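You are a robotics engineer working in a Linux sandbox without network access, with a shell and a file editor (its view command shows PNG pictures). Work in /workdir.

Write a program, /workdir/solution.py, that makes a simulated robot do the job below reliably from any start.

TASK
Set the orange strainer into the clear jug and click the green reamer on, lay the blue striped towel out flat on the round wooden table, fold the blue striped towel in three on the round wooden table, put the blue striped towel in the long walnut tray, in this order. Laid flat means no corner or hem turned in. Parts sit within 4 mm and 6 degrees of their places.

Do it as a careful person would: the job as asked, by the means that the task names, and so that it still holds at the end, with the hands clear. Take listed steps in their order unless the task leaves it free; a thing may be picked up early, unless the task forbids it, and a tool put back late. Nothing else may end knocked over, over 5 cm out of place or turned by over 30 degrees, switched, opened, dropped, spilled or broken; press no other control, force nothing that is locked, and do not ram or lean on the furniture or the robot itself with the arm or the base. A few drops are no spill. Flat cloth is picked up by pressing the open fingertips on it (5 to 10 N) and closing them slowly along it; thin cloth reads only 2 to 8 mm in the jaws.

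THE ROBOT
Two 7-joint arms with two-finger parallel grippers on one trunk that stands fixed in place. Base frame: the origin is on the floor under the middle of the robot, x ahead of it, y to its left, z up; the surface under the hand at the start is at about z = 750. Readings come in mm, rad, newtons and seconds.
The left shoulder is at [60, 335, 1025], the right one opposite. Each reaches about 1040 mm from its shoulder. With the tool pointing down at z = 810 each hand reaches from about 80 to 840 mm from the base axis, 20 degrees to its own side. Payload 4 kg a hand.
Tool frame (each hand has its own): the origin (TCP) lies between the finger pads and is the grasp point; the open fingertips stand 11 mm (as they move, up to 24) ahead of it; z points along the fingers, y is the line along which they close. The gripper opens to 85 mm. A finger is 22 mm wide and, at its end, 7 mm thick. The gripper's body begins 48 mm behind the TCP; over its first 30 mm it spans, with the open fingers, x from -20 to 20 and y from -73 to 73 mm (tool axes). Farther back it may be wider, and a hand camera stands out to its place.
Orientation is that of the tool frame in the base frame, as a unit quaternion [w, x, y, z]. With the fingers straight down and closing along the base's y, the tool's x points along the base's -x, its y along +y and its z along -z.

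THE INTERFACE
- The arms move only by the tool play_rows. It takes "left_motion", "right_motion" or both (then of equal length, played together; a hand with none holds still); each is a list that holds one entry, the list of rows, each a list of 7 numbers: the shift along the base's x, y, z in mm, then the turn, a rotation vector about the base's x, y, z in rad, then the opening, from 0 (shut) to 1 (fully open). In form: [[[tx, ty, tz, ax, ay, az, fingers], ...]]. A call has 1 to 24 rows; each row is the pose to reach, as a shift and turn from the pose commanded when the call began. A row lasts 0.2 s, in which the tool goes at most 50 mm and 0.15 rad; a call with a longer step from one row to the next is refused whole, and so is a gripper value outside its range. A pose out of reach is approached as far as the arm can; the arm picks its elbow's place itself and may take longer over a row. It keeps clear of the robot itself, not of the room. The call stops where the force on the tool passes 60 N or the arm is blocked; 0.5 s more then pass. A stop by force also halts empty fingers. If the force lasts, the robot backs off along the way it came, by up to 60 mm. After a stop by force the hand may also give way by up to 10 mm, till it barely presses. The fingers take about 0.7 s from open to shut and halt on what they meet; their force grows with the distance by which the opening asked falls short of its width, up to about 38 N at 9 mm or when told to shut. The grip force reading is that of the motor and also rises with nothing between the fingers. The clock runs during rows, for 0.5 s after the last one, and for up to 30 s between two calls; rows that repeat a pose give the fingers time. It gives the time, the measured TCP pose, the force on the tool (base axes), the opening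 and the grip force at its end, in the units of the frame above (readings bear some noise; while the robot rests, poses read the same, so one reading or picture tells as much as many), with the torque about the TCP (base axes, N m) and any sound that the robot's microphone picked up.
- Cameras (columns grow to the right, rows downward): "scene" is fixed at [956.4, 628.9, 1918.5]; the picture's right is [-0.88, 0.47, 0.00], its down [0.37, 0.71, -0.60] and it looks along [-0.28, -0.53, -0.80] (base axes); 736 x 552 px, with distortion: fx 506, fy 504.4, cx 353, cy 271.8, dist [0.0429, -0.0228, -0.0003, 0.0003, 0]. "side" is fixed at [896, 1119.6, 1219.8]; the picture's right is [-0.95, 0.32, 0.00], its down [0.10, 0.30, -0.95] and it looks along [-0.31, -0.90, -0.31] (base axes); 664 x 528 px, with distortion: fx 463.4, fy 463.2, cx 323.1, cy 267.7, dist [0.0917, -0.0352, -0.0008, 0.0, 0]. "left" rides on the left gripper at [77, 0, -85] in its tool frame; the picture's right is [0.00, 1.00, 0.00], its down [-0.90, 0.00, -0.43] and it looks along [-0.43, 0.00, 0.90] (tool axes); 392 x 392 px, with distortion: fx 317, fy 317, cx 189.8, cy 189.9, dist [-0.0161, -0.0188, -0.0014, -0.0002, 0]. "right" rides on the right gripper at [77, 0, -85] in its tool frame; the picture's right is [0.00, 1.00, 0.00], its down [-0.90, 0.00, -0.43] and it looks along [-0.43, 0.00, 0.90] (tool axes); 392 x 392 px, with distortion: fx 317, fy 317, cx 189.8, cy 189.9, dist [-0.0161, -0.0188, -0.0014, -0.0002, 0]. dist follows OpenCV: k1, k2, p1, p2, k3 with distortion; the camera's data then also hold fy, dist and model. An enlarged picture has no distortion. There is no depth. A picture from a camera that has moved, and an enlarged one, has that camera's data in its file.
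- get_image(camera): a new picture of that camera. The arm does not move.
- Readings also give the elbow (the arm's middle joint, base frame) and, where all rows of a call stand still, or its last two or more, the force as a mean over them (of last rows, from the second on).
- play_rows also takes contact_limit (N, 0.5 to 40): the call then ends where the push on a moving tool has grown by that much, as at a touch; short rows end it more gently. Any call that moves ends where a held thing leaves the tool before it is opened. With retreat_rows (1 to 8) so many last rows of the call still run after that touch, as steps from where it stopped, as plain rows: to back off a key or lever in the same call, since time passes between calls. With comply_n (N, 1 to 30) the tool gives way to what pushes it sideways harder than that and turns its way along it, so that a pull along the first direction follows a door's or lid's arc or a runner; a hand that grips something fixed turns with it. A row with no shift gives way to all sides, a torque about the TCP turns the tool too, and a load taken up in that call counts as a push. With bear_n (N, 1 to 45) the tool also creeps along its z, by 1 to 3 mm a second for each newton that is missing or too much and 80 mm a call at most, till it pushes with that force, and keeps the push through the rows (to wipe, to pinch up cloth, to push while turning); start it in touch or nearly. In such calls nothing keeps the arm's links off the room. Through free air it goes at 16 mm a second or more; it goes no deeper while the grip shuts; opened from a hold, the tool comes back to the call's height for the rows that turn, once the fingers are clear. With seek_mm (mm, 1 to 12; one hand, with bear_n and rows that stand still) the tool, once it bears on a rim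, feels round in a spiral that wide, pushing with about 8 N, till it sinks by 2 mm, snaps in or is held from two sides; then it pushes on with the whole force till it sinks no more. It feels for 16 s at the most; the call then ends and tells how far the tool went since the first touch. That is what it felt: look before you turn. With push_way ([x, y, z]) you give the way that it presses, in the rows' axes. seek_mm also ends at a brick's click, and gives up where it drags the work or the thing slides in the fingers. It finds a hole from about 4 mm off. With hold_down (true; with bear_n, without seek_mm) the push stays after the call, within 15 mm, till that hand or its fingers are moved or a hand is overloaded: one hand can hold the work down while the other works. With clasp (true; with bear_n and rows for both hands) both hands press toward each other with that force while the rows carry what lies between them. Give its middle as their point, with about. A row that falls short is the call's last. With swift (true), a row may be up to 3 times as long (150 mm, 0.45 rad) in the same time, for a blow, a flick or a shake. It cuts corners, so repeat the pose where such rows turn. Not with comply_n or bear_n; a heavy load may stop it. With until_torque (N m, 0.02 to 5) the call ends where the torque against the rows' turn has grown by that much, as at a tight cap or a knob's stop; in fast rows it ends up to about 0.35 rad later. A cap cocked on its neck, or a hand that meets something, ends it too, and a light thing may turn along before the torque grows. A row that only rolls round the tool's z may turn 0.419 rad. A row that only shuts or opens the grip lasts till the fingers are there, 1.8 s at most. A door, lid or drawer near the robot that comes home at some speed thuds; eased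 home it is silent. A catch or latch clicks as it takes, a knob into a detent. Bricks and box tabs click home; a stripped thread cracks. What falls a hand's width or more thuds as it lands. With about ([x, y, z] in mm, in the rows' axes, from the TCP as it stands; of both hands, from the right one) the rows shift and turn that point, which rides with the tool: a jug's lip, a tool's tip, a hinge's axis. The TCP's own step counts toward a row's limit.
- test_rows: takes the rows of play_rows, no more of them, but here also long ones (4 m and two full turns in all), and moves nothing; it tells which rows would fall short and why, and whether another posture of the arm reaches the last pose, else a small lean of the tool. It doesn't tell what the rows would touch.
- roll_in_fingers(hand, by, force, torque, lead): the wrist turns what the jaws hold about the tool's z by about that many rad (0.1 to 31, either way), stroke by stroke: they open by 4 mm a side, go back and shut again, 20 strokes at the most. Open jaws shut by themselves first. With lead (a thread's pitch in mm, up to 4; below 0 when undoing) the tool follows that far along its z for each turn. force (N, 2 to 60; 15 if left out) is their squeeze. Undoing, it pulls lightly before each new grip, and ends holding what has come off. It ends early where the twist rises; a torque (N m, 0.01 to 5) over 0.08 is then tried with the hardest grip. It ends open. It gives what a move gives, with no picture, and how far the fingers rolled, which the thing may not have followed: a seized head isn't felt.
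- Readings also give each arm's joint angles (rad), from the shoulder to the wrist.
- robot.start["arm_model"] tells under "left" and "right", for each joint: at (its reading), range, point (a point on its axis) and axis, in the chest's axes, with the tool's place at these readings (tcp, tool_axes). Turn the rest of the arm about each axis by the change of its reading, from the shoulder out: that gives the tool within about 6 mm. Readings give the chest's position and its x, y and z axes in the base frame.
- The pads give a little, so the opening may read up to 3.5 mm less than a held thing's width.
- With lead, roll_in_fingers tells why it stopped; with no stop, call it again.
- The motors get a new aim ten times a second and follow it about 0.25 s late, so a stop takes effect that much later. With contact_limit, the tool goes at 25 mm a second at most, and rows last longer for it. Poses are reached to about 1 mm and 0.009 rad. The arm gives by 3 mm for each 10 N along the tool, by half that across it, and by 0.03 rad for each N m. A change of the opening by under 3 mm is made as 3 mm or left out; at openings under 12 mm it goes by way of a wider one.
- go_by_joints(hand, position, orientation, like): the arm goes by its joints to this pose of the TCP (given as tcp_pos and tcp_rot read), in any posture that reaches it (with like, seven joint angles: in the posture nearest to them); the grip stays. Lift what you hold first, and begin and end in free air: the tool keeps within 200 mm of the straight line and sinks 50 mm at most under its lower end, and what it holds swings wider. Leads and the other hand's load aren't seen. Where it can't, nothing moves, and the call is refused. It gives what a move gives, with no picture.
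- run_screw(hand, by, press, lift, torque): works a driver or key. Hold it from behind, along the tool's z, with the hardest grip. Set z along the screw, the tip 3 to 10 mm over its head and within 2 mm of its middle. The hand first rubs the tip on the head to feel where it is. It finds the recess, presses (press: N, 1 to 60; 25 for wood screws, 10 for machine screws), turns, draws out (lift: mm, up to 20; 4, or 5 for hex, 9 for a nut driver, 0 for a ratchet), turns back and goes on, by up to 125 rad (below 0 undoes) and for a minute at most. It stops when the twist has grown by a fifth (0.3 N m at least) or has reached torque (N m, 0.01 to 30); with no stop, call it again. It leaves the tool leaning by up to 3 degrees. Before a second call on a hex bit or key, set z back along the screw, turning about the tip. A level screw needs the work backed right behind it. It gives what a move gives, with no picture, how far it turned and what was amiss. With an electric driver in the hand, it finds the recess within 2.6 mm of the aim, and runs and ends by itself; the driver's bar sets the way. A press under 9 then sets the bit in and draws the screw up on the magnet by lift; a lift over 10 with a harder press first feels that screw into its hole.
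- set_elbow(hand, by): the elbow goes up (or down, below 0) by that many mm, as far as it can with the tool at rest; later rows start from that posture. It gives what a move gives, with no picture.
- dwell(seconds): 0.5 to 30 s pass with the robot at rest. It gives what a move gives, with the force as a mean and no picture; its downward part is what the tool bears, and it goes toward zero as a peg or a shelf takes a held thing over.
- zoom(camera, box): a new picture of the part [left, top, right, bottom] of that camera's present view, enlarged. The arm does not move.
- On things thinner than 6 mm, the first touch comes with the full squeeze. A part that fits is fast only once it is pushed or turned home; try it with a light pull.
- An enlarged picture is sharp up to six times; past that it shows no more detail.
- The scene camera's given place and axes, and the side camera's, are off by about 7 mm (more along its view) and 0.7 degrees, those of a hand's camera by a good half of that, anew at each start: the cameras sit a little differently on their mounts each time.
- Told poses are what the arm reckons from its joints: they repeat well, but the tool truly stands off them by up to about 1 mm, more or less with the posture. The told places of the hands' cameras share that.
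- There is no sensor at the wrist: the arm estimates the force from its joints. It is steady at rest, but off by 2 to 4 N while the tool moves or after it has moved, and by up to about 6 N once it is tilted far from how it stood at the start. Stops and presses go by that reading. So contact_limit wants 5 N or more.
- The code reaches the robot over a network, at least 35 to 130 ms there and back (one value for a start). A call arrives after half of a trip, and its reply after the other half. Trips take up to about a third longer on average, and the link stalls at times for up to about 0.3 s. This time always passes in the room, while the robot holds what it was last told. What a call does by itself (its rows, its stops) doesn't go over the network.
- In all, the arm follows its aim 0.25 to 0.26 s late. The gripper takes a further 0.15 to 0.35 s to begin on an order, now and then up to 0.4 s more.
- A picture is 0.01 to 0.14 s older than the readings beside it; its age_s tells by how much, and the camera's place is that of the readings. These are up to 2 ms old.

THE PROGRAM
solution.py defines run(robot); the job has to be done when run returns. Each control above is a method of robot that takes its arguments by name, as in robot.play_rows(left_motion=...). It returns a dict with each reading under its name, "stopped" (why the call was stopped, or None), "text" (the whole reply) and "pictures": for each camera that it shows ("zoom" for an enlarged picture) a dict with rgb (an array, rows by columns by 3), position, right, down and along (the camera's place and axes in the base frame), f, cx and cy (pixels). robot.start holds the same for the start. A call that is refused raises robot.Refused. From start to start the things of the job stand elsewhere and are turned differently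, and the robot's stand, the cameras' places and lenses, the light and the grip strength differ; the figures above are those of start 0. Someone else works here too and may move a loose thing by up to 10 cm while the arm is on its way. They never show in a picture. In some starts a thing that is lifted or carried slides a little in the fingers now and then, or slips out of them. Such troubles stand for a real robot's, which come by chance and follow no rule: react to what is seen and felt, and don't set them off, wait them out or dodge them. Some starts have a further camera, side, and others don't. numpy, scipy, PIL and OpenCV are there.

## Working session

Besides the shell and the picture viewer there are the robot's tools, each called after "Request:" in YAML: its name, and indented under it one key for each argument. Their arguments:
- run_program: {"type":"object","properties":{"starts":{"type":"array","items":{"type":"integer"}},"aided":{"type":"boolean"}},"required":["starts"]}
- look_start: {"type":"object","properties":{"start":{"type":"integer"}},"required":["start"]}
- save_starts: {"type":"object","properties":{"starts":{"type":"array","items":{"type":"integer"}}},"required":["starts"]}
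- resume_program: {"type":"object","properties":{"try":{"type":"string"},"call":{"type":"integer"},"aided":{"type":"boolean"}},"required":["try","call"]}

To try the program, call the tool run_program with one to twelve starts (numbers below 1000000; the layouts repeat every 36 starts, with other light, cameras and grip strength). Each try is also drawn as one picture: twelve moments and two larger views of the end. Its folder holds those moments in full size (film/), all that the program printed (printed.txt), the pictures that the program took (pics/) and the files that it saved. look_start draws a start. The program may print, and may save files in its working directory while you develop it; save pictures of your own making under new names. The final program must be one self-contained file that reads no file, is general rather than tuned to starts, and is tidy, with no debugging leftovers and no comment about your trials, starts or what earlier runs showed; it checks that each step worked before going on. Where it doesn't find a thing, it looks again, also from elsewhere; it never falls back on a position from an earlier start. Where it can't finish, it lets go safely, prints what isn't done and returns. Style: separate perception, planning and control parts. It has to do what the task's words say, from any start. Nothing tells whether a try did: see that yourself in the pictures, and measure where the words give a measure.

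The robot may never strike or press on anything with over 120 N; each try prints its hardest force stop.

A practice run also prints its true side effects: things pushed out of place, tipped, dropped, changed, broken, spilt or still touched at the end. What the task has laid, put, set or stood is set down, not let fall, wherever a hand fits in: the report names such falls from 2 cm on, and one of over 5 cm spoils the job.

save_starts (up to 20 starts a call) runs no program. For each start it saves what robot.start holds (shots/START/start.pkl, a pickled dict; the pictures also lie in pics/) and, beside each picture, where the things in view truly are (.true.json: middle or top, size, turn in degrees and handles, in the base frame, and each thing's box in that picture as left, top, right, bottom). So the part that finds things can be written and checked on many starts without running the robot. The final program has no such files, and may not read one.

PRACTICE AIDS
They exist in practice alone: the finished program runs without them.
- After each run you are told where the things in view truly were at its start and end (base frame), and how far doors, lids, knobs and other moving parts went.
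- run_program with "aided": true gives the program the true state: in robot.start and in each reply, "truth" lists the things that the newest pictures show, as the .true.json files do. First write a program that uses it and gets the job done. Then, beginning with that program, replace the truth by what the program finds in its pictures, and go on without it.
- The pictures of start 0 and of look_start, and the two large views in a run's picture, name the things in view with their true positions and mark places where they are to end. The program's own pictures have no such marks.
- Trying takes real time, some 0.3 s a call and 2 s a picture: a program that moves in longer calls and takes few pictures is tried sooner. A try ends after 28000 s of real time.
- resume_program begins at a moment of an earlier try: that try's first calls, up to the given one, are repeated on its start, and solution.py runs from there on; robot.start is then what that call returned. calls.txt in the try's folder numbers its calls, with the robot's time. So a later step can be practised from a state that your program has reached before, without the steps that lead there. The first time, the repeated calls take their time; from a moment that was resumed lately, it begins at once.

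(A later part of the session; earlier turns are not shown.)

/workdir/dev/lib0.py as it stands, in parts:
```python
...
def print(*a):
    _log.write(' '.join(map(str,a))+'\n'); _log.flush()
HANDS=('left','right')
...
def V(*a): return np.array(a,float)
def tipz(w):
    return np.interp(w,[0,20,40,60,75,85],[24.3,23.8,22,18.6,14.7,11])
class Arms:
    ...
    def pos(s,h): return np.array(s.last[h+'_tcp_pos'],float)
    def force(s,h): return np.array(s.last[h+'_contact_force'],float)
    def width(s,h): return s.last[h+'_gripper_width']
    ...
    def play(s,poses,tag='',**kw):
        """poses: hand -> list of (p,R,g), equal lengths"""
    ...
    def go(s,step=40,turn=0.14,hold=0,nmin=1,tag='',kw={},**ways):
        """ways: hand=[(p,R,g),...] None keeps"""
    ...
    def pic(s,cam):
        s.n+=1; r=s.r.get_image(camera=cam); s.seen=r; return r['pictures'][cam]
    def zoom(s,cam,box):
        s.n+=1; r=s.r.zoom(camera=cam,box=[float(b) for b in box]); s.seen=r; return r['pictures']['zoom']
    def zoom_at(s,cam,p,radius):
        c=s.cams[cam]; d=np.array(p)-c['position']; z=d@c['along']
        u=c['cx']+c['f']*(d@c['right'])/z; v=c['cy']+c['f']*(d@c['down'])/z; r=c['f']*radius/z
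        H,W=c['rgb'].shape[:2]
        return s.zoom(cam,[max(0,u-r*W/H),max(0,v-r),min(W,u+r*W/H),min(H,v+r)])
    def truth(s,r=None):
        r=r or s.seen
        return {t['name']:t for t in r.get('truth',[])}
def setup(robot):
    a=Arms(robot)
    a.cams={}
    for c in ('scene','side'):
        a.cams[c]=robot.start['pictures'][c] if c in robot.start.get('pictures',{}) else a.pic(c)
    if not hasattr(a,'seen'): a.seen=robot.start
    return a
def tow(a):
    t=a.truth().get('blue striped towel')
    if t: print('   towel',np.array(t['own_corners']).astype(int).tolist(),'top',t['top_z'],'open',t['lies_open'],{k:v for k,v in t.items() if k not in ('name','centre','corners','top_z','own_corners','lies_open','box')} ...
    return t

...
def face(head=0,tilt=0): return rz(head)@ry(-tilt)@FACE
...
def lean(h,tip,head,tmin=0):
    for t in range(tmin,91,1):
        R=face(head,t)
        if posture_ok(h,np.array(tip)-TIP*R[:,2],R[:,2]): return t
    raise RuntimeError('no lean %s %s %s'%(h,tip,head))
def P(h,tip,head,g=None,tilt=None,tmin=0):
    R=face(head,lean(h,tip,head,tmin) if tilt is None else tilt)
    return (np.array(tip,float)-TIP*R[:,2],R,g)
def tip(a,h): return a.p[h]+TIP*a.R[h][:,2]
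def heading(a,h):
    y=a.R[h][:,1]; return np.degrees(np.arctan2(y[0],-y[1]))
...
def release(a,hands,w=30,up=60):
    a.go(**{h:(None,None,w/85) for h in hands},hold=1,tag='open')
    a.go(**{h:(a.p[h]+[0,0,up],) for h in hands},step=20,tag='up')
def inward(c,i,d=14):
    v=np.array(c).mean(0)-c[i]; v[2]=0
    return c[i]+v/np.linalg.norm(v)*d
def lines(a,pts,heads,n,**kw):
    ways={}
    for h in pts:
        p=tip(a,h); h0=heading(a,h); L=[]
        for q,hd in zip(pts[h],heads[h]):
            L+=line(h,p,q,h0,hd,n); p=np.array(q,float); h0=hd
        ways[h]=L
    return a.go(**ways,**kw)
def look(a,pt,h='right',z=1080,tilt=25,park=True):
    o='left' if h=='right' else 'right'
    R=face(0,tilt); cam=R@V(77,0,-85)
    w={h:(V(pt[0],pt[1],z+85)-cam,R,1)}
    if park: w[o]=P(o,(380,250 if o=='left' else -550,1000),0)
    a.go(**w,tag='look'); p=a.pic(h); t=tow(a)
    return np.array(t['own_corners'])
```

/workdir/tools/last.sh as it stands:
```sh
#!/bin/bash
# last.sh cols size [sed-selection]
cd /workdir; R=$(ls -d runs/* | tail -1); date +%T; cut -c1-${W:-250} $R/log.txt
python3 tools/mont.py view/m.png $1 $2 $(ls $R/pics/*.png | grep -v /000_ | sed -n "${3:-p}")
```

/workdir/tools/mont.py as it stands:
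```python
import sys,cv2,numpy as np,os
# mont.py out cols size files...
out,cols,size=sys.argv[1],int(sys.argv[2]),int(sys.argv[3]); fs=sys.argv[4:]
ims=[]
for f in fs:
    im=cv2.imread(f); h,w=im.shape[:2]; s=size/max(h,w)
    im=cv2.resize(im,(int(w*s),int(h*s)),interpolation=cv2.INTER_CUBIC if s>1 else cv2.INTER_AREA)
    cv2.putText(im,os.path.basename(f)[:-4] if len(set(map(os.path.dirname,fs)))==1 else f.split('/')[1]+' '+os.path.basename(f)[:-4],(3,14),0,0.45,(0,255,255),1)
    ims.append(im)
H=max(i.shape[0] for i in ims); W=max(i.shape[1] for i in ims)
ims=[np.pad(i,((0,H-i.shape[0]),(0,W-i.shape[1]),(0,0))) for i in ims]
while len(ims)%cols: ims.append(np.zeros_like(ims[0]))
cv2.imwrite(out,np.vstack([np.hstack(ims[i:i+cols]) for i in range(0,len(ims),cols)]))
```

```bash
/workdir/tools/last.sh 4 300 '4,$p'
```

```text
14:18:49
   towel [[608, -374, 751], [392, -524, 772], [574, -141, 751], [376, -8, 754]] top 774.0 open 0.56 {}
  3   60.0 above t=0 one | r [ 593.3 -359.   778.3] F[-1.2 -0.2 -1.9] w30.4 g0
  4   61.0 press | r [ 594.1 -359.   774.4] F[-1.8 -0.2  6.7] w30.4 g0
  5   62.3 close | r [ 595.3 -358.7  774.9] F[-1.   1.1  7.4] w1.9 g38
  6   63.3 lift | r [ 592.9 -359.   799.4] F[-0.2  0.4 -1.6] w1.9 g38
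   towel [[608, -359, 775], [401, -524, 772], [577, -143, 751], [381, -10, 754]] top 787.0 open 0.54 {}
  8   64.3 down | r [ 593.9 -359.1  775.1] F[ 0.9 -0.5  1.2] w1.9 g38
  9   65.5 open | r [ 593.3 -359.   774.4] F[0.2 0.3 1.7] w30.1 g0
 10   67.2 up | r [ 593.2 -359.1  823.4] F[-0.8 -0.2 -0.9] w30.1 g0
   towel [[610, -372, 751], [400, -524, 772], [577, -143, 751], [381, -10, 754]] top 773.0 open 0.55 {}
 12   68.3 above t=0 two | r [ 594.9 -357.   778.6] F[ 0.   0.1 -1. ] w30.1 g0
 13   69.3 press | r [ 595.1 -357.3  774.4] F[-1.9  1.6  6.4] w30.1 g0
 14   71.5 close | r [ 596.4 -358.2  775.1] F[-1.2 -0.5  7.4] w1.9 g37
 15   72.4 lift | r [ 594.5 -357.4  800.6] F[-0.7 -0.1 -1. ] w1.9 g37
   towel [[609, -358, 776], [403, -523, 772], [577, -143, 751], [381, -10, 754]] top 787.0 open 0.54 {}
 17   73.4 down | r [ 595.4 -357.5  775.3] F[1.2 0.7 1.9] w1.9 g37
 18   74.6 open | r [ 595.5 -357.4  774.8] F[1.4 0.7 1.5] w30.1 g0
 19   75.5 up | r [ 594.5 -358.1  824.5] F[-0.7  1.  -1.4] w30.1 g0
   towel [[613, -372, 751], [403, -523, 772], [577, -143, 751], [381, -10, 754]] top 773.0 open 0.55 {}
 21   76.6 above t=0 bear | r [ 598.7 -357.6  779. ] F[ 0.3  0.6 -1.1] w30.1 g0
 22   77.5 press | r [ 598.2 -357.4  774.4] F[-2.2  1.   7.7] w30.4 g1
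 23   84.3 close | r [ 598.9 -358.7  775.3] F[-0.1  0.7  6.6] w2.4 g12
 24   85.3 lift | r [ 597.2 -357.7  800.6] F[ 0.2 -0.3 -3. ] w2.4 g11
   towel [[612, -358, 776], [408, -522, 772], [577, -143, 751], [381, -10, 754]] top 787.0 open 0.53 {}
 26   86.3 down | r [ 598.2 -358.   775.3] F[-0.1  0.   0.6] w2.4 g12
 27   87.6 open | r [ 598.  -357.9  774.6] F[ 0.  -0.1  1. ] w30.4 g0
 28   88.6 up | r [ 597.3 -357.1  824.7] F[-0.7  0.9 -1.6] w30.4 g0
   towel [[615, -370, 751], [407, -522, 772], [577, -143, 751], [381, -10, 754]] top 773.0 open 0.55 {}
 30   89.6 above t=0 ramp | r [ 601.3 -356.7  778.1] F[ 0.1 -0.1  0. ] w30.4 g0
 31   90.6 press | r [ 601.4 -357.1  774.4] F[-1.6 -0.5  8.3] w30.4 g0
 32   93.1 close | r [ 602.4 -357.1  774.9] F[-1.5 -0.4  8.3] w1.9 g38
 33   94.1 lift | r [ 600.3 -356.9  800.5] F[ 0.5  0.3 -1.9] w1.9 g38
   towel [[613, -357, 776], [409, -522, 772], [577, -143, 751], [381, -10, 754]] top 787.0 open 0.53 {}
 35   95.1 down | r [ 601.3 -356.7  775.1] F[-0.6 -0.1  1. ] w1.9 g37
 36   96.3 open | r [ 600.6 -356.8  774.5] F[-0.1 -1.2  1.3] w30.1 g0
 37   97.2 up | r [ 600.5 -356.8  824.1] F[ 0.2 -0.5 -2.4] w30.1 g0
   towel [[617, -370, 751], [408, -522, 772], [577, -143, 751], [381, -10, 754]] top 773.0 open 0.55 {}
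```

View /workdir/view/m.png

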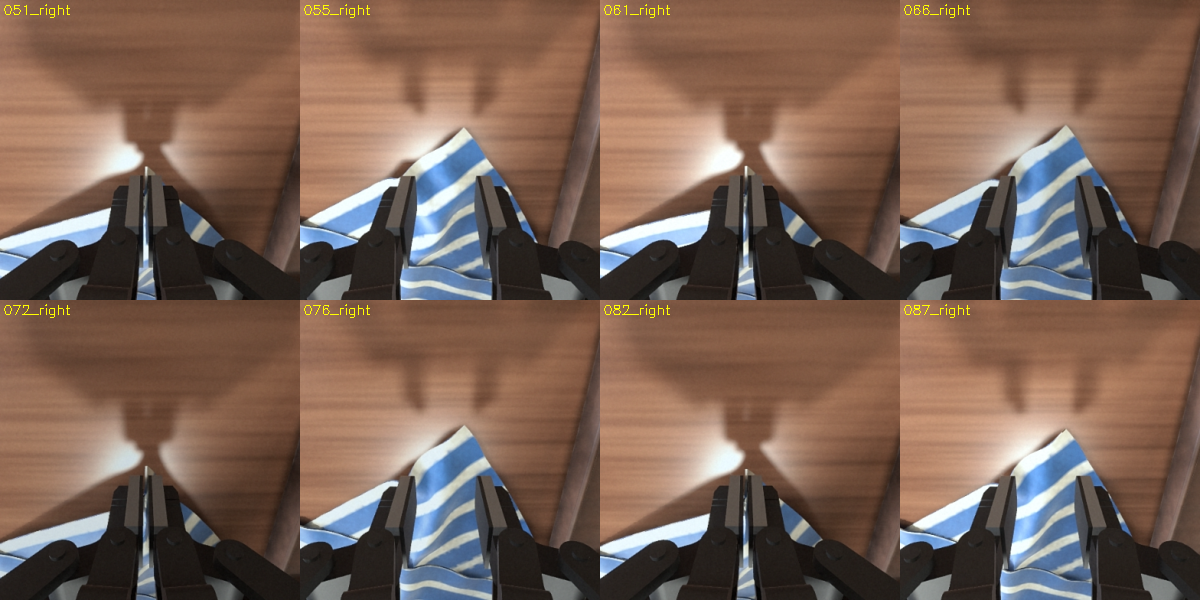

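```bash
cd /workdir; cat >> dev/lib0.py <<'E'
def pinch2(a,T,w=30,table=750,shot=False,press=3.5):
    """T: hand -> (pt, head)"""
    ways={};at={}
    for h,(pt,head) in T.items():
        t=lean(h,V(pt[0],pt[1],table+40),head); R=face(head,t); edge=11*np.sin(np.radians(t))
        at[h]=lambda z,pt=pt,R=R,edge=edge:V(pt[0],pt[1],table+z+edge)-R[:,2]*tipz(w)
        ways[h]=[(V(a.p[h][0],a.p[h][1],max(a.p[h][2],at[h](60)[2])),),(at[h](60),R,w/85),(at[h](8),)]
        print('   tilt',h,t)
    a.go(**ways,tag='above')
    a.go(**{h:(at[h](-press),) for h in T},step=5,tag='press')
    if shot:
        for h in T: a.pic(h)
    a.go(**{h:(None,None,0) for h in T},tag='close')
E
cat > dev/e5.py <<'E'
def run(robot):
    a=setup(robot); t=tow(a); c=np.array(t['own_corners'])
    pinch2(a,dict(right=(inward(c,1,16),-20)))
    a.go(left=P('left',(600,-200,900),-45))
    pinch2(a,dict(left=(inward(c,0,20),-45)))
    D=np.linalg.norm((tip(a,'left')-tip(a,'right'))[:2]); print('D',D)
    y0=-269; s=D/2-2
    lines(a,dict(left=[(540,-260,950),(420,y0+s,1230)],right=[(400,-430,950),(420,y0-s,1230)]),dict(left=[-30,-20],right=[-10,0]),4,step=35)
    a.pic('scene'); a.pic('side'); tow(a)
    for k in range(3):
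        s+=3
        lines(a,dict(left=[(420,y0+s,1230)],right=[(420,y0-s,1230)]),dict(left=[-20],right=[0]),1,hold=2); a.zoom('side',[150,50,450,290]); tow(a)
        if a.force('right')[1]-a.force('left')[1]>5: break
    pts=[(280,1230),(280,1100),(420,950),(600,830),(775,770)]
    lines(a,dict(left=[(x,y0+s,z) for x,z in pts[:3]],right=[(x,y0-s,z) for x,z in pts[:3]]),dict(left=[-25]*3,right=[0]*3),2,step=30)
    a.pic('scene'); a.pic('side'); tow(a)
    lines(a,dict(left=[(x,y0+s,z) for x,z in pts[3:]]+[(782,y0+s,759)],right=[(x,y0-s,z) for x,z in pts[3:]]+[(782,y0-s,754)]),dict(left=[-25]*3,right=[0]*3),2,step=25)
    a.pic('scene'); tow(a)
    release(a,HANDS,up=100)
    c=look(a,(600,-270),z=1150)
E
cat dev/lib0.py dev/e5.py > solution.py
```

```text
(no output)
```

Request:
resume_program:
  try: "011_start0"
  call: 32
  aided: true

```text
start 0: the program ran to its end; ended at 102 s after 27 calls; force stops 0; side effects: none; picture: runs/013_start0/film.png
truly, at the start (base frame, mm): press jug middle [566.0, -41.0, 784.0], turned -90.0 degrees; press strainer middle [651.0, -41.0, 767.0], turned -90.0 degrees; reamer middle [606.0, 44.0, 776.0], turned -90.0 degrees; blue striped towel middle [536.0, -268.0, 770.0], its own corners [[426.0, -225.0, 756.0], [435.0, -333.0, 753.0], [564.0, -295.0, 780.0], [633.0, -205.0, 751.0]], 24% lying open; round wooden table top [783.0, -281.0, 750.0], turned -90.0 degrees; long walnut tray inside top [671.0, -556.0, 755.0], turned -90.0 degrees; press tray middle [606.0, -1.0, 756.0], turned -90.0 degrees
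truly, at the end (base frame, mm): press jug middle [566.0, -41.0, 784.0], turned -90.0 degrees; press strainer middle [651.0, -41.0, 767.0], turned -90.0 degrees; reamer middle [606.0, 44.0, 776.0], turned -90.0 degrees; blue striped towel middle [544.0, -363.0, 760.0], its own corners [[525.0, -434.0, 752.0], [769.0, -405.0, 755.0], [398.0, -487.0, 761.0], [436.0, -339.0, 751.0]], 45% lying open; round wooden table top [783.0, -281.0, 750.0], turned -90.0 degrees; long walnut tray inside top [671.0, -556.0, 755.0], turned -90.0 degrees; press tray middle [606.0, -1.0, 756.0], turned -90.0 degrees
```

```bash
/workdir/tools/last.sh 4 420 '4,$p'
```

```text
14:21:41
   towel [[608, -374, 751], [392, -524, 772], [574, -141, 751], [376, -8, 754]] top 774.0 open 0.56 {}
   tilt right 0
  3   60.8 above | r [ 397.2 -508.3  781.5] F[-0.2 -0.3 -1.7] w30.1 g0
  4   62.0 press | r [ 398.3 -507.7  774.9] F[-1.   1.4 11. ] w30.7 g2
  5   67.5 close | r [ 399.8 -506.9  775.9] F[ 1.3  4.  12.1] w4.5 g12
  6   71.4  | l [ 595.6 -193.9  924.2] F[-1.5 -1.1 -1.4] w30.1 g0
   tilt left 33
  7   74.3 above | l [ 584.  -350.8  782.4] F[-0.7 -1.8  0.4] w30.1 g0
  8   75.5 press | l [ 584.3 -351.7  776.5] F[-2.2  1.8  5.7] w30.1 g0
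  9   76.9 close | l [ 583.6 -352.8  777.3] F[-3.2  0.3  5.5] w0.0 g29
D 245.95752644385632
 10   81.6  | l [ 409.2 -143.2 1250.6] F[-1.1  0.1  0.8] w0.0 g29 | r [ 418.1 -388.9 1254.4] F[-1.  -0.9 -1.7] w1.6 g38
   towel [[330, -412, 976], [408, -389, 1235], [433, -507, 833], [448, -310, 751]] top 1244.0 open 0.11 {}
 13   82.8  | l [ 409.6 -140.8 1251.1] F[-2.6 -1.  -0.3] w0.0 g30 | r [ 417.9 -392.  1254.1] F[-1.4  1.  -1.7] w1.6 g38
   towel [[353, -444, 977], [408, -393, 1235], [451, -500, 831], [448, -310, 751]] top 1243.0 open 0.11 {}
 15   84.1  | l [ 409.6 -137.8 1250.8] F[-2.8 -2.   0.3] w0.0 g30 | r [ 417.4 -395.2 1253.9] F[-0.7  0.5 -2.1] w1.6 g37
   towel [[350, -447, 977], [408, -396, 1235], [493, -414, 824], [448, -312, 751]] top 1243.0 open 0.11 {}
 17   85.3  | l [ 410.1 -134.6 1251.4] F[-2.7 -1.5 -1.4] w0.0 g30 | r [ 417.5 -398.3 1253.9] F[-1.1  1.  -2. ] w1.6 g38
   towel [[353, -451, 977], [408, -399, 1235], [493, -429, 823], [446, -315, 751]] top 1243.0 open 0.11 {}
 19   89.9  | l [ 419.9 -138.2  973.9] F[-0.4 -1.5 -0.5] w0.0 g29 | r [ 420.8 -397.9  974.1] F[-1.6  0.  -1. ] w1.6 g38
   towel [[320, -411, 752], [410, -399, 956], [308, -448, 642], [355, -370, 751]] top 963.0 open 0.16 {}
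 22   94.8  | l [ 770.8 -133.5  779.3] F[-1.5 -0.2 -0.7] w0.0 g30 | r [ 780.1 -398.   778.5] F[-0.9 -0.4  0.4] w1.6 g37
   towel [[525, -434, 752], [771, -399, 760], [398, -487, 761], [436, -339, 751]] top 796.0 open 0.44 {}
 24   96.4 open | l [ 770.7 -133.5  779.1] F[-1.4 -0.2 -0.6] w30.1 g0 | r [ 779.9 -398.3  778.4] F[-0.9 -0.1 -0.5] w29.6 g0
 25   98.2 up | l [ 770.6 -133.6  878.7] F[-2.2  1.  -0.3] w30.1 g0 | r [ 780.1 -397.5  877.9] F[-0.4 -0.1 -1.3] w29.6 g0
 26  101.9 look | r [ 565.7 -269.  1126.1] F[ 0.3 -0.7 -1.8] w84.8 g0 | l [ 379.1  251.4 1023.5] F[-0.3 -1.3 -0.9] w30.1 g0
   towel [[525, -434, 752], [769, -405, 755], [398, -487, 761], [436, -339, 751]] top 796.0 open 0.45 {}
```

View /workdir/view/m.png

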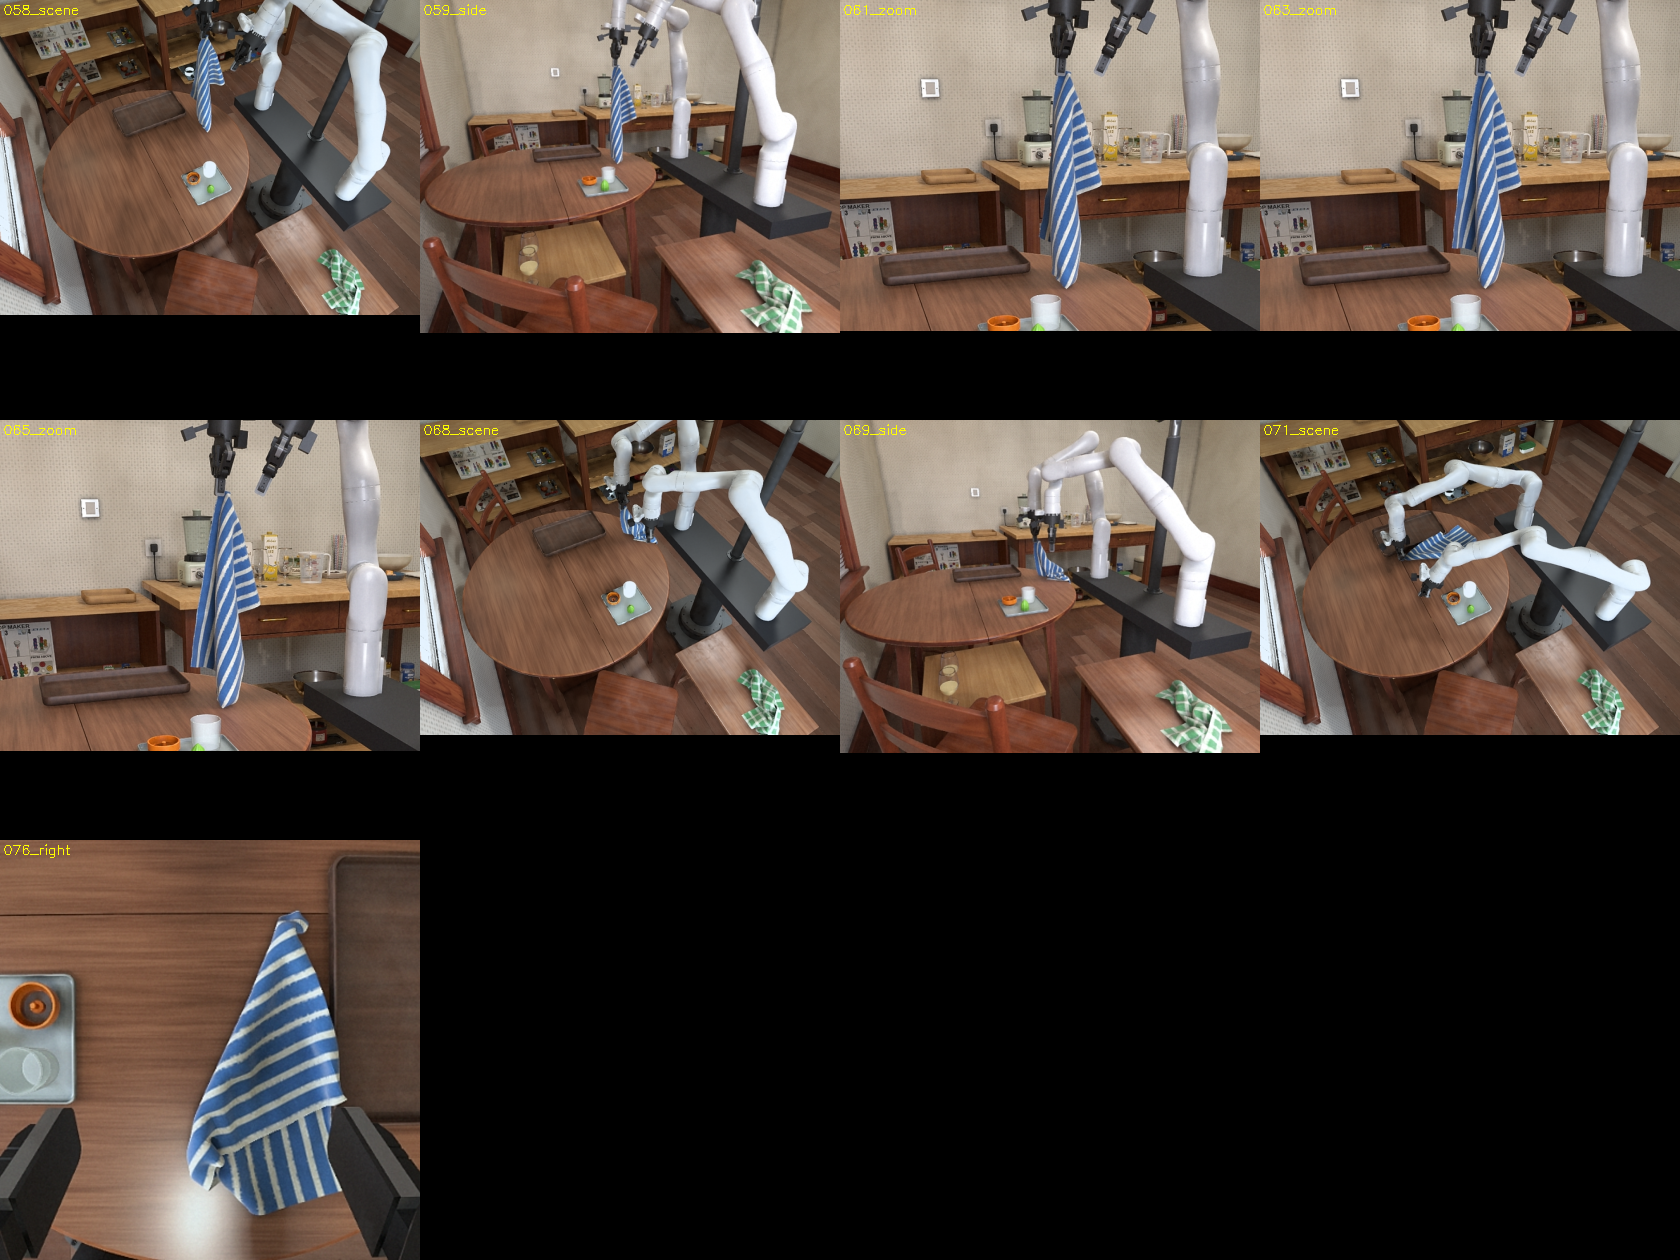

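```bash
cd /workdir; cat > dev/e4.py <<'E'
def run(robot):
    a=setup(robot); t=tow(a); c=np.array(t['own_corners'])
    h='right'; rep=a.report; a.report=lambda *x:None
    for rel,t,inset,w,press in [(0,35,20,30,3.5),(-45,35,20,30,3.5),(-75,35,20,30,3.5),(-75,35,28,36,3.5),(-75,35,14,36,3.5),(-75,48,20,36,3.5),(-75,48,30,44,3.5),(-45,48,24,40,3.5),(0,48,20,30,3.5),(-90,0,20,30,3.5),(-45,0,20,30,3.5),(-75,35,20,30,1.5)]:
        u=V(-0.96,-0.26,0); pt=c[2]+u*inset; head=15+rel; table=750
        R=face(head,t); edge=11*np.sin(np.radians(t))
        at=lambda z,wd:V(pt[0],pt[1],table+z+edge)-R[:,2]*tipz(wd)
        a.go(**{h:[(at(50,w),R,w/85),(at(8,w),),(at(2,w),),(at(-press,w),)]},tag='above')
        f0=a.force(h); z0=a.pos(h)[2]-at(0,w)[2]
        p=a.p[h].copy(); t0=a.last['clock']
        a.play({h:[(p,R,0)]},tag='close'); f1=a.force(h); w1=a.width(h); t1=a.last['clock']-t0
        a.go(**{h:(a.p[h]+[0,0,35],)},step=20,tag='lift')
        w2=a.width(h); g=a.last[h+'_gripper_force']
        a.pic(h); c2=np.array(a.truth()['blue striped towel']['own_corners'])
        print(rel,t,inset,w,press,'F',f0,f1,'z %.1f'%z0,'close %.1fs'%t1,'w',w1,w2,'g',g,'corner',c[2],c2[2])
        a.go(**{h:(a.p[h]-[0,0,33],)},step=20,tag='down')
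        a.go(**{h:[(None,None,w/85),(None,),(None,),(a.p[h]+[0,0,40],)]},tag='open')
        a.pic(h); c=np.array(a.truth()['blue striped towel']['own_corners'])
E
cat dev/lib0.py dev/e4.py > solution.py
```

```text
(no output)
```

Request:
resume_program:
  try: "011_start0"
  call: 32
  aided: true

```text
start 0: the program ran to its end; ended at 169 s after 86 calls; force stops 0; side effects: none; picture: runs/014_start0/film.png
truly, at the start (base frame, mm): press jug middle [566.0, -41.0, 784.0], turned -90.0 degrees; press strainer middle [651.0, -41.0, 767.0], turned -90.0 degrees; reamer middle [606.0, 44.0, 776.0], turned -90.0 degrees; blue striped towel middle [536.0, -268.0, 770.0], its own corners [[426.0, -225.0, 756.0], [435.0, -333.0, 753.0], [564.0, -295.0, 780.0], [633.0, -205.0, 751.0]], 24% lying open; round wooden table top [783.0, -281.0, 750.0], turned -90.0 degrees; long walnut tray inside top [671.0, -556.0, 755.0], turned -90.0 degrees; press tray middle [606.0, -1.0, 756.0], turned -90.0 degrees
truly, at the end (base frame, mm): press jug middle [563.0, -7.0, 784.0], turned -92.0 degrees; press strainer middle [648.0, -31.0, 767.0], turned -87.0 degrees; reamer middle [599.0, 53.0, 776.0], turned -87.0 degrees; blue striped towel middle [482.0, -246.0, 755.0], its own corners [[613.0, -377.0, 751.0], [460.0, -500.0, 754.0], [639.0, -110.0, 751.0], [383.0, -7.0, 751.0]], 58% lying open; round wooden table top [783.0, -281.0, 750.0], turned -90.0 degrees; long walnut tray inside top [671.0, -556.0, 755.0], turned -90.0 degrees; press tray middle [601.0, 9.0, 756.0], turned -87.0 degrees
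```

```bash
/workdir/tools/last.sh 8 220 '4,$p'
```

```text
14:27:14
   towel [[608, -374, 751], [392, -524, 772], [574, -141, 751], [376, -8, 754]] top 774.0 open 0.56 {}
0 35 20 30 3.5 F [-1.7  0.   7. ] [-0.3  1.8  5.2] z 0.6 close 5.5s w 3.2 1.9 g 7.6 corner [ 574. -141.  751.] [ 574. -134.  774.]
-45 35 20 30 3.5 F [-0.7 -0.7  7.7] [-1.3 -0.8  9.3] z 0.3 close 1.4s w 1.9 1.9 g 37.6 corner [ 581. -143.  751.] [ 575. -154.  788.]
-75 35 20 30 3.5 F [-2.1 -0.8  8.4] [-2.1 -1.5  9.1] z 0.5 close 1.3s w 1.9 1.9 g 37.9 corner [ 588. -140.  757.] [ 567. -139.  781.]
-75 35 28 36 3.5 F [-1.4 -0.1  8.8] [-1.7 -1.2  9.4] z 0.5 close 1.9s w 1.9 1.9 g 38.0 corner [ 589. -134.  751.] [ 572. -147.  783.]
-75 35 14 36 3.5 F [-1.5 -0.3  7.8] [-2.9 -0.3  7.5] z -0.1 close 1.4s w 1.9 1.9 g 38.0 corner [ 588. -138.  758.] [ 583. -152.  789.]
-75 48 20 36 3.5 F [-6.4 -5.5 32.8] [-3.6 -0.5  8.9] z 13.3 close 1.3s w 0.0 0.0 g 27.4 corner [ 597. -135.  758.] [ 602. -132.  755.]
-75 48 30 44 3.5 F [ 0.1 -1.1  8.1] [-3.  -1.5 11. ] z 0.8 close 1.7s w 1.9 1.9 g 37.8 corner [ 607. -128.  751.] [ 577. -131.  789.]
-45 48 24 40 3.5 F [-0.2 -1.2  7.4] [-1.8 -2.   8.2] z 0.0 close 1.6s w 1.9 1.9 g 35.3 corner [ 599. -124.  751.] [ 596. -137.  780.]
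0 48 20 30 3.5 F [-2.2 -0.7  4.9] [-2.3 -0.1  6.6] z 0.3 close 5.6s w 3.2 2.4 g 14.6 corner [ 605. -124.  751.] [ 594. -125.  781.]
-90 0 20 30 3.5 F [-1.8  0.2  7.4] [-1.7 -0.8  7.6] z 1.1 close 1.3s w 0.0 0.0 g 30.5 corner [ 614. -121.  751.] [ 618. -116.  751.]
-45 0 20 30 3.5 F [-2.3 -2.3  8.1] [-0.8 -1.7  8.8] z 1.4 close 5.6s w 2.4 1.9 g 7.5 corner [ 628. -114.  751.] [ 620. -106.  785.]
-75 35 20 30 1.5 F [ 1.6  0.  13.8] [-0.8 -0.9 18.9] z 9.2 close 1.4s w 0.0 0.0 g 30.5 corner [ 638. -100.  752.] [ 645. -110.  751.]
```

View /workdir/view/m.png

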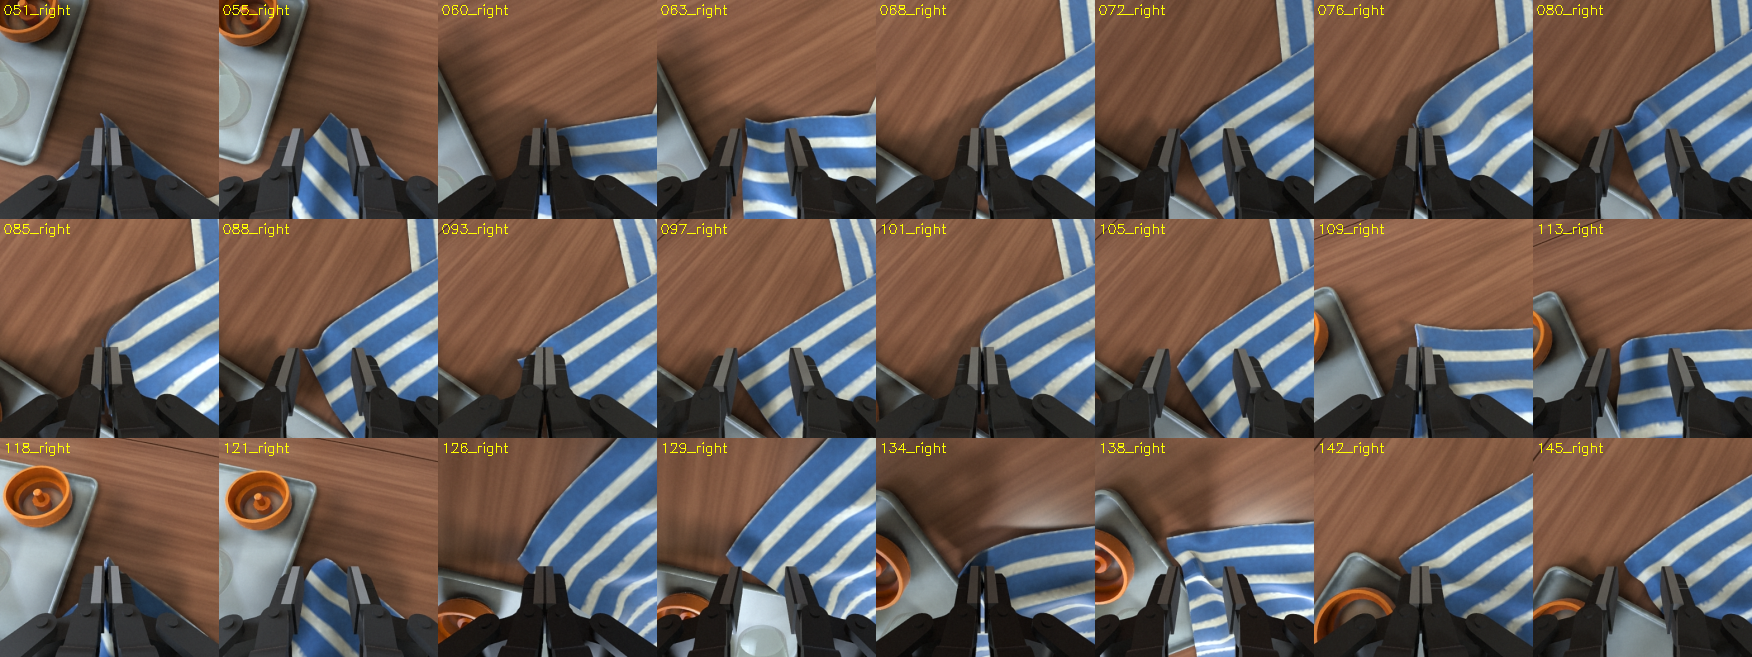

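```bash
cd /workdir; cat >> dev/lib0.py <<'E'
def unit(v):
    v=np.array(v,float); return v/np.linalg.norm(v)
def spot(c,i,head,w=30,m=6):
    e=[unit((c[(i+k)%4]-c[i])*[1,1,0]) for k in (1,3)]
    u=V(-np.sin(np.radians(head)),np.cos(np.radians(head)),0)
    return c[i]+sum(x*max(13,m+(w/2+3.5)*abs(u@x)) for x in e)
E
python3 - <<'E'
s=open('/workdir/dev/lib0.py').read()
s=s.replace("""    a.go(**{h:(None,None,0) for h in T},tag='close')""","""    a.play({h:[(a.p[h]+[0,0,1.2*(k%2)],a.R[h],x/85) for k,x in enumerate([20,10,0,0,0,0])] for h in T},tag='close')
    a.go(**{h:(a.p[h]+[0,0,25],) for h in T},step=15,tag='lift')
    assert all(a.width(h)>0.6 for h in T)""")
open('/workdir/dev/lib0.py','w').write(s)
s=open('/workdir/dev/e5.py').read()
s=s.replace("(inward(c,0,20),-45)","(spot(c,0,-35),-35)")
open('/workdir/dev/e5.py','w').write(s)
E
cat dev/lib0.py dev/e5.py > solution.py
```

```text
(no output)
```

Request:
resume_program:
  try: "011_start0"
  call: 32
  aided: true

```text
start 0: the program ran to its end; ended at 106 s after 29 calls; force stops 0; side effects: none; picture: runs/015_start0/film.png
truly, at the start (base frame, mm): press jug middle [566.0, -41.0, 784.0], turned -90.0 degrees; press strainer middle [651.0, -41.0, 767.0], turned -90.0 degrees; reamer middle [606.0, 44.0, 776.0], turned -90.0 degrees; blue striped towel middle [536.0, -268.0, 770.0], its own corners [[426.0, -225.0, 756.0], [435.0, -333.0, 753.0], [564.0, -295.0, 780.0], [633.0, -205.0, 751.0]], 24% lying open; round wooden table top [783.0, -281.0, 750.0], turned -90.0 degrees; long walnut tray inside top [671.0, -556.0, 755.0], turned -90.0 degrees; press tray middle [606.0, -1.0, 756.0], turned -90.0 degrees
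truly, at the end (base frame, mm): press jug middle [566.0, -41.0, 784.0], turned -90.0 degrees; press strainer middle [651.0, -41.0, 767.0], turned -90.0 degrees; reamer middle [606.0, 44.0, 776.0], turned -90.0 degrees; blue striped towel middle [607.0, -274.0, 754.0], its own corners [[814.0, -137.0, 756.0], [767.0, -394.0, 772.0], [425.0, -449.0, 751.0], [372.0, -156.0, 753.0]], 85% lying open; round wooden table top [783.0, -281.0, 750.0], turned -90.0 degrees; long walnut tray inside top [671.0, -556.0, 755.0], turned -90.0 degrees; press tray middle [606.0, -1.0, 756.0], turned -90.0 degrees
```

```bash
/workdir/tools/last.sh 4 420 '4,$p'
```

```text
14:31:07
   towel [[608, -374, 751], [392, -524, 772], [574, -141, 751], [376, -8, 754]] top 774.0 open 0.56 {}
   tilt right 0
  3   60.8 above | r [ 397.6 -508.3  780.5] F[-0.5 -0.3 -1.7] w30.1 g0
  4   62.0 press | r [ 398.4 -507.9  774.9] F[-1.8  1.7 11.6] w30.7 g2
  5   64.1 close | r [ 399.5 -507.3  776.2] F[ 0.3  2.5 12.1] w2.9 g10
  6   65.1 lift | r [ 396.9 -508.2  795. ] F[ 0.5  0.8 -2.5] w2.4 g9
  7   69.2  | l [ 595.  -195.   923.4] F[-0.4  0.3 -1.5] w30.1 g0
   tilt left 37
  8   71.3 above | l [ 570.  -367.5  784. ] F[-1.8 -0.8 -0.3] w30.1 g0
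  9   72.5 press | l [ 570.9 -368.5  776.5] F[-2.   2.8  5.1] w30.1 g1
 10   79.1 close | l [ 570.3 -368.3  776.7] F[-1.8  1.4  4.6] w3.2 g6
 11   80.3 lift | l [ 569.8 -367.3  797.1] F[-3.  -0.5  0.4] w2.9 g5
D 227.34675529219817
 12   85.0  | l [ 409.  -153.4 1251.2] F[-0.2 -1.1 -0.3] w2.9 g5 | r [ 417.9 -379.7 1254.5] F[ 0.  -0.2 -2.7] w2.4 g9
   towel [[443, -156, 1224], [405, -380, 1246], [328, -397, 873], [328, -135, 840]] top 1246.0 open 0.14 {}
 15   86.3  | l [ 408.9 -149.2 1250.8] F[-2.2 -1.2  0.7] w2.9 g5 | r [ 417.3 -383.  1253.9] F[-0.1  2.  -2.1] w2.4 g8
   towel [[443, -153, 1224], [405, -383, 1246], [362, -393, 878], [338, -147, 837]] top 1246.0 open 0.13 {}
 17   87.5  | l [ 409.1 -147.5 1251.2] F[-1.3 -2.6  0.2] w2.9 g5 | r [ 417.9 -386.1 1253.7] F[-0.7  2.1 -2.1] w2.4 g9
   towel [[443, -150, 1224], [406, -387, 1245], [387, -378, 889], [357, -150, 835]] top 1245.0 open 0.13 {}
 19   88.8  | l [ 409.2 -143.9 1251. ] F[-1.1 -5.   0.1] w2.9 g6 | r [ 418.1 -388.  1253.8] F[-0.5  3.6 -2. ] w2.4 g9
   towel [[443, -147, 1224], [406, -389, 1245], [359, -360, 900], [371, -160, 834]] top 1245.0 open 0.12 {}
 21   93.4  | l [ 418.  -148.1  974.9] F[-1.4 -5.6 -0.6] w2.9 g6 | r [ 420.  -388.   973.2] F[-0.9  2.3 -0.5] w2.4 g9
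   towel [[437, -149, 935], [408, -388, 966], [302, -426, 671], [272, -163, 598]] top 967.0 open 0.3 {}
 24   98.1  | l [ 770.4 -142.8  780.6] F[-2.5 -1.3  0.2] w2.9 g6 | r [ 780.3 -389.1  778.6] F[-1.   1.9 -0.3] w2.4 g9
   towel [[803, -162, 756], [769, -389, 770], [425, -449, 751], [372, -156, 753]] top 776.0 open 0.83 {}
 26   99.7 open | l [ 770.5 -141.9  779.4] F[-2.2 -1.1  1.1] w29.6 g0 | r [ 780.  -389.2  777.8] F[-0.9  0.9 -1. ] w30.4 g0
 27  101.3 up | l [ 770.  -141.3  879.3] F[ 0.3 -0.4 -1. ] w29.6 g0 | r [ 779.4 -388.4  878.4] F[-1.5 -0.2 -1.6] w30.4 g0
 28  105.6 look | r [ 566.  -269.6 1125.4] F[-1.   0.  -1.8] w85.1 g0 | l [ 379.9  250.3 1023.4] F[-0.6 -1.9 -1.3] w29.6 g0
   towel [[814, -137, 756], [767, -394, 772], [425, -449, 751], [372, -156, 753]] top 778.0 open 0.85 {}
```

View /workdir/view/m.png

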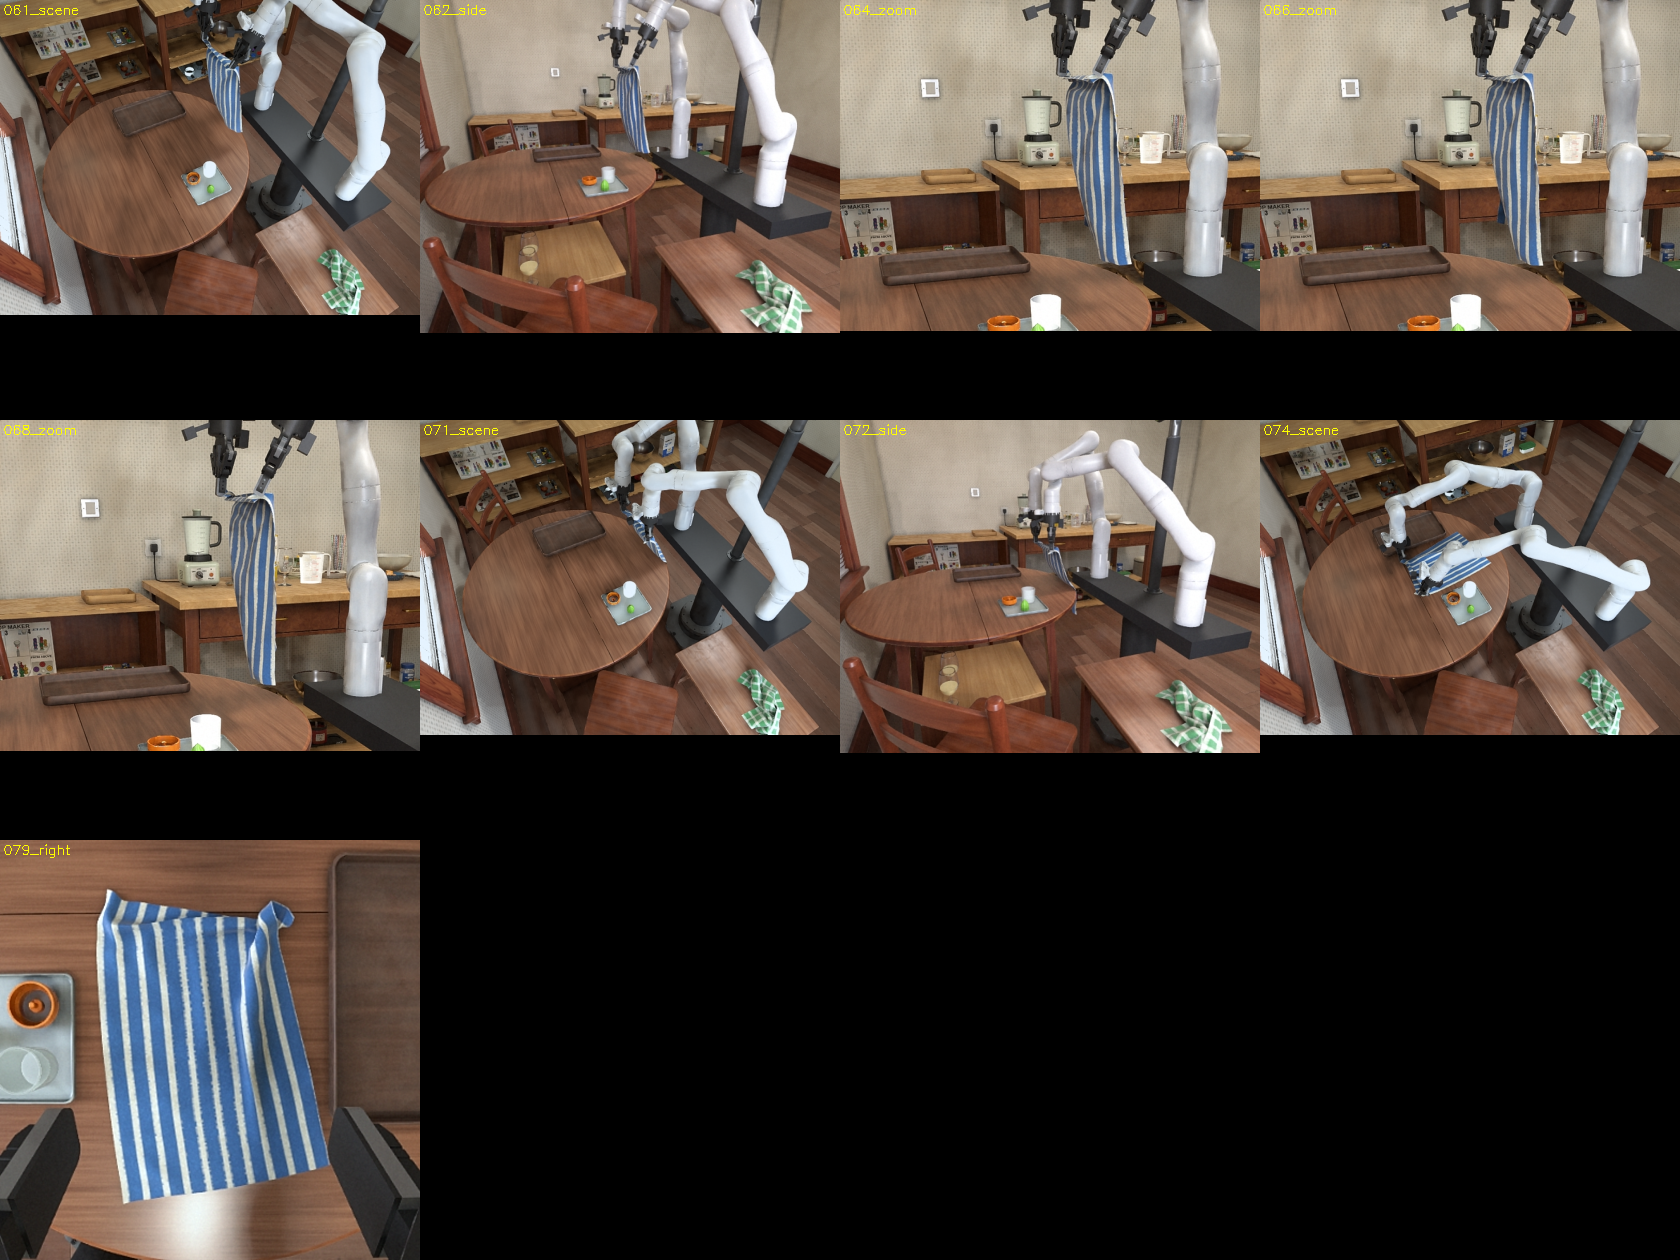

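```bash
cd /workdir; tail -2 runs/015_start0/calls.txt; cat >> dev/lib0.py <<'E'
def ang(v): return np.degrees(np.arctan2(v[1],v[0]))
def turn_to(a,h,head):
    h0=heading(a,h); n=int(abs(head-h0)//50)+1
    p=tip(a,h)
    if n>1: a.go(**{h:[P(h,p,h0+(head-h0)*k/n) for k in range(1,n)]},tag='turn')
def corner(a,h,c,es,el,inset=24,w=34,shot=True,head=None,z=0):
    d=unit(es+el); head=ang(es-el) if head is None else head
    turn_to(a,h,head)
    pinch2(a,{h:(c+d*inset,head)},w=w,shot=shot,table=750+z)
def put(a,hands,w=34,press=1.0,out={},z=0):
    ways={}
    for h in hands:
        t=np.arccos(-a.R[h][2,2]); p=tip(a,h); 
        q=a.p[h]+[0,0,750+z+11*np.sin(t)-press-p[2]]
        ways[h]=[(q,)]
    a.go(**ways,step=10,tag='put')
    a.play({h:[(a.p[h]+out.get(h,V(0,0,0))*min(1,max(0,k-1)/3)+[0,0,1.2*(k%2)-(1.0 if k>2 else 0)],a.R[h],w/85) for k in range(6)] for h in hands},tag='open')
    a.go(**{h:(a.p[h]+[0,0,70],) for h in hands},step=25,tag='up')
E
cat > dev/e6.py <<'E'
def run(robot):
    a=setup(robot); t=tow(a); c=np.array(t['own_corners']); c[:,2]=750
    L,Rr=c[3],c[2]; es=unit(Rr-L); el=V(-es[1],es[0],0)
    a.go(right=P('right',(450,-450,900),0),left=P('left',(400,-100,900),-30))
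    corner(a,'right',Rr,-es,el); a.go(right=(a.p['right']+es*-25,))
    corner(a,'left',L,es,el)
    y0=-269; s=150-22
    lines(a,dict(left=[(420,y0+s-8,950),(400,y0+s,1230)],right=[(420,y0-s+8,950),(400,y0-s,1230)]),dict(left=[-90,-60],right=[90,60]),4,step=35)
    a.pic('scene'); a.pic('side'); tow(a)
    pts=[(280,1230),(280,1100),(420,950),(600,830),(775,775),(775,765)]
    hd=[50,50,45,45,45,45]
    lines(a,dict(left=[(x,y0+s,z) for x,z in pts],right=[(x,y0-s,z) for x,z in pts]),dict(left=[-x for x in hd],right=hd),2,step=30)
    a.pic('scene'); tow(a)
    put(a,HANDS,out=dict(left=V(10,10,0),right=V(10,-10,0)))
    c=look(a,(600,-270),z=1150)
    a.zoom_at('scene',(600,-270,750),250)
E
cat dev/lib0.py dev/e6.py > solution.py
```

```text
60 105.6 s play_rows
61 105.7 s get_image
```

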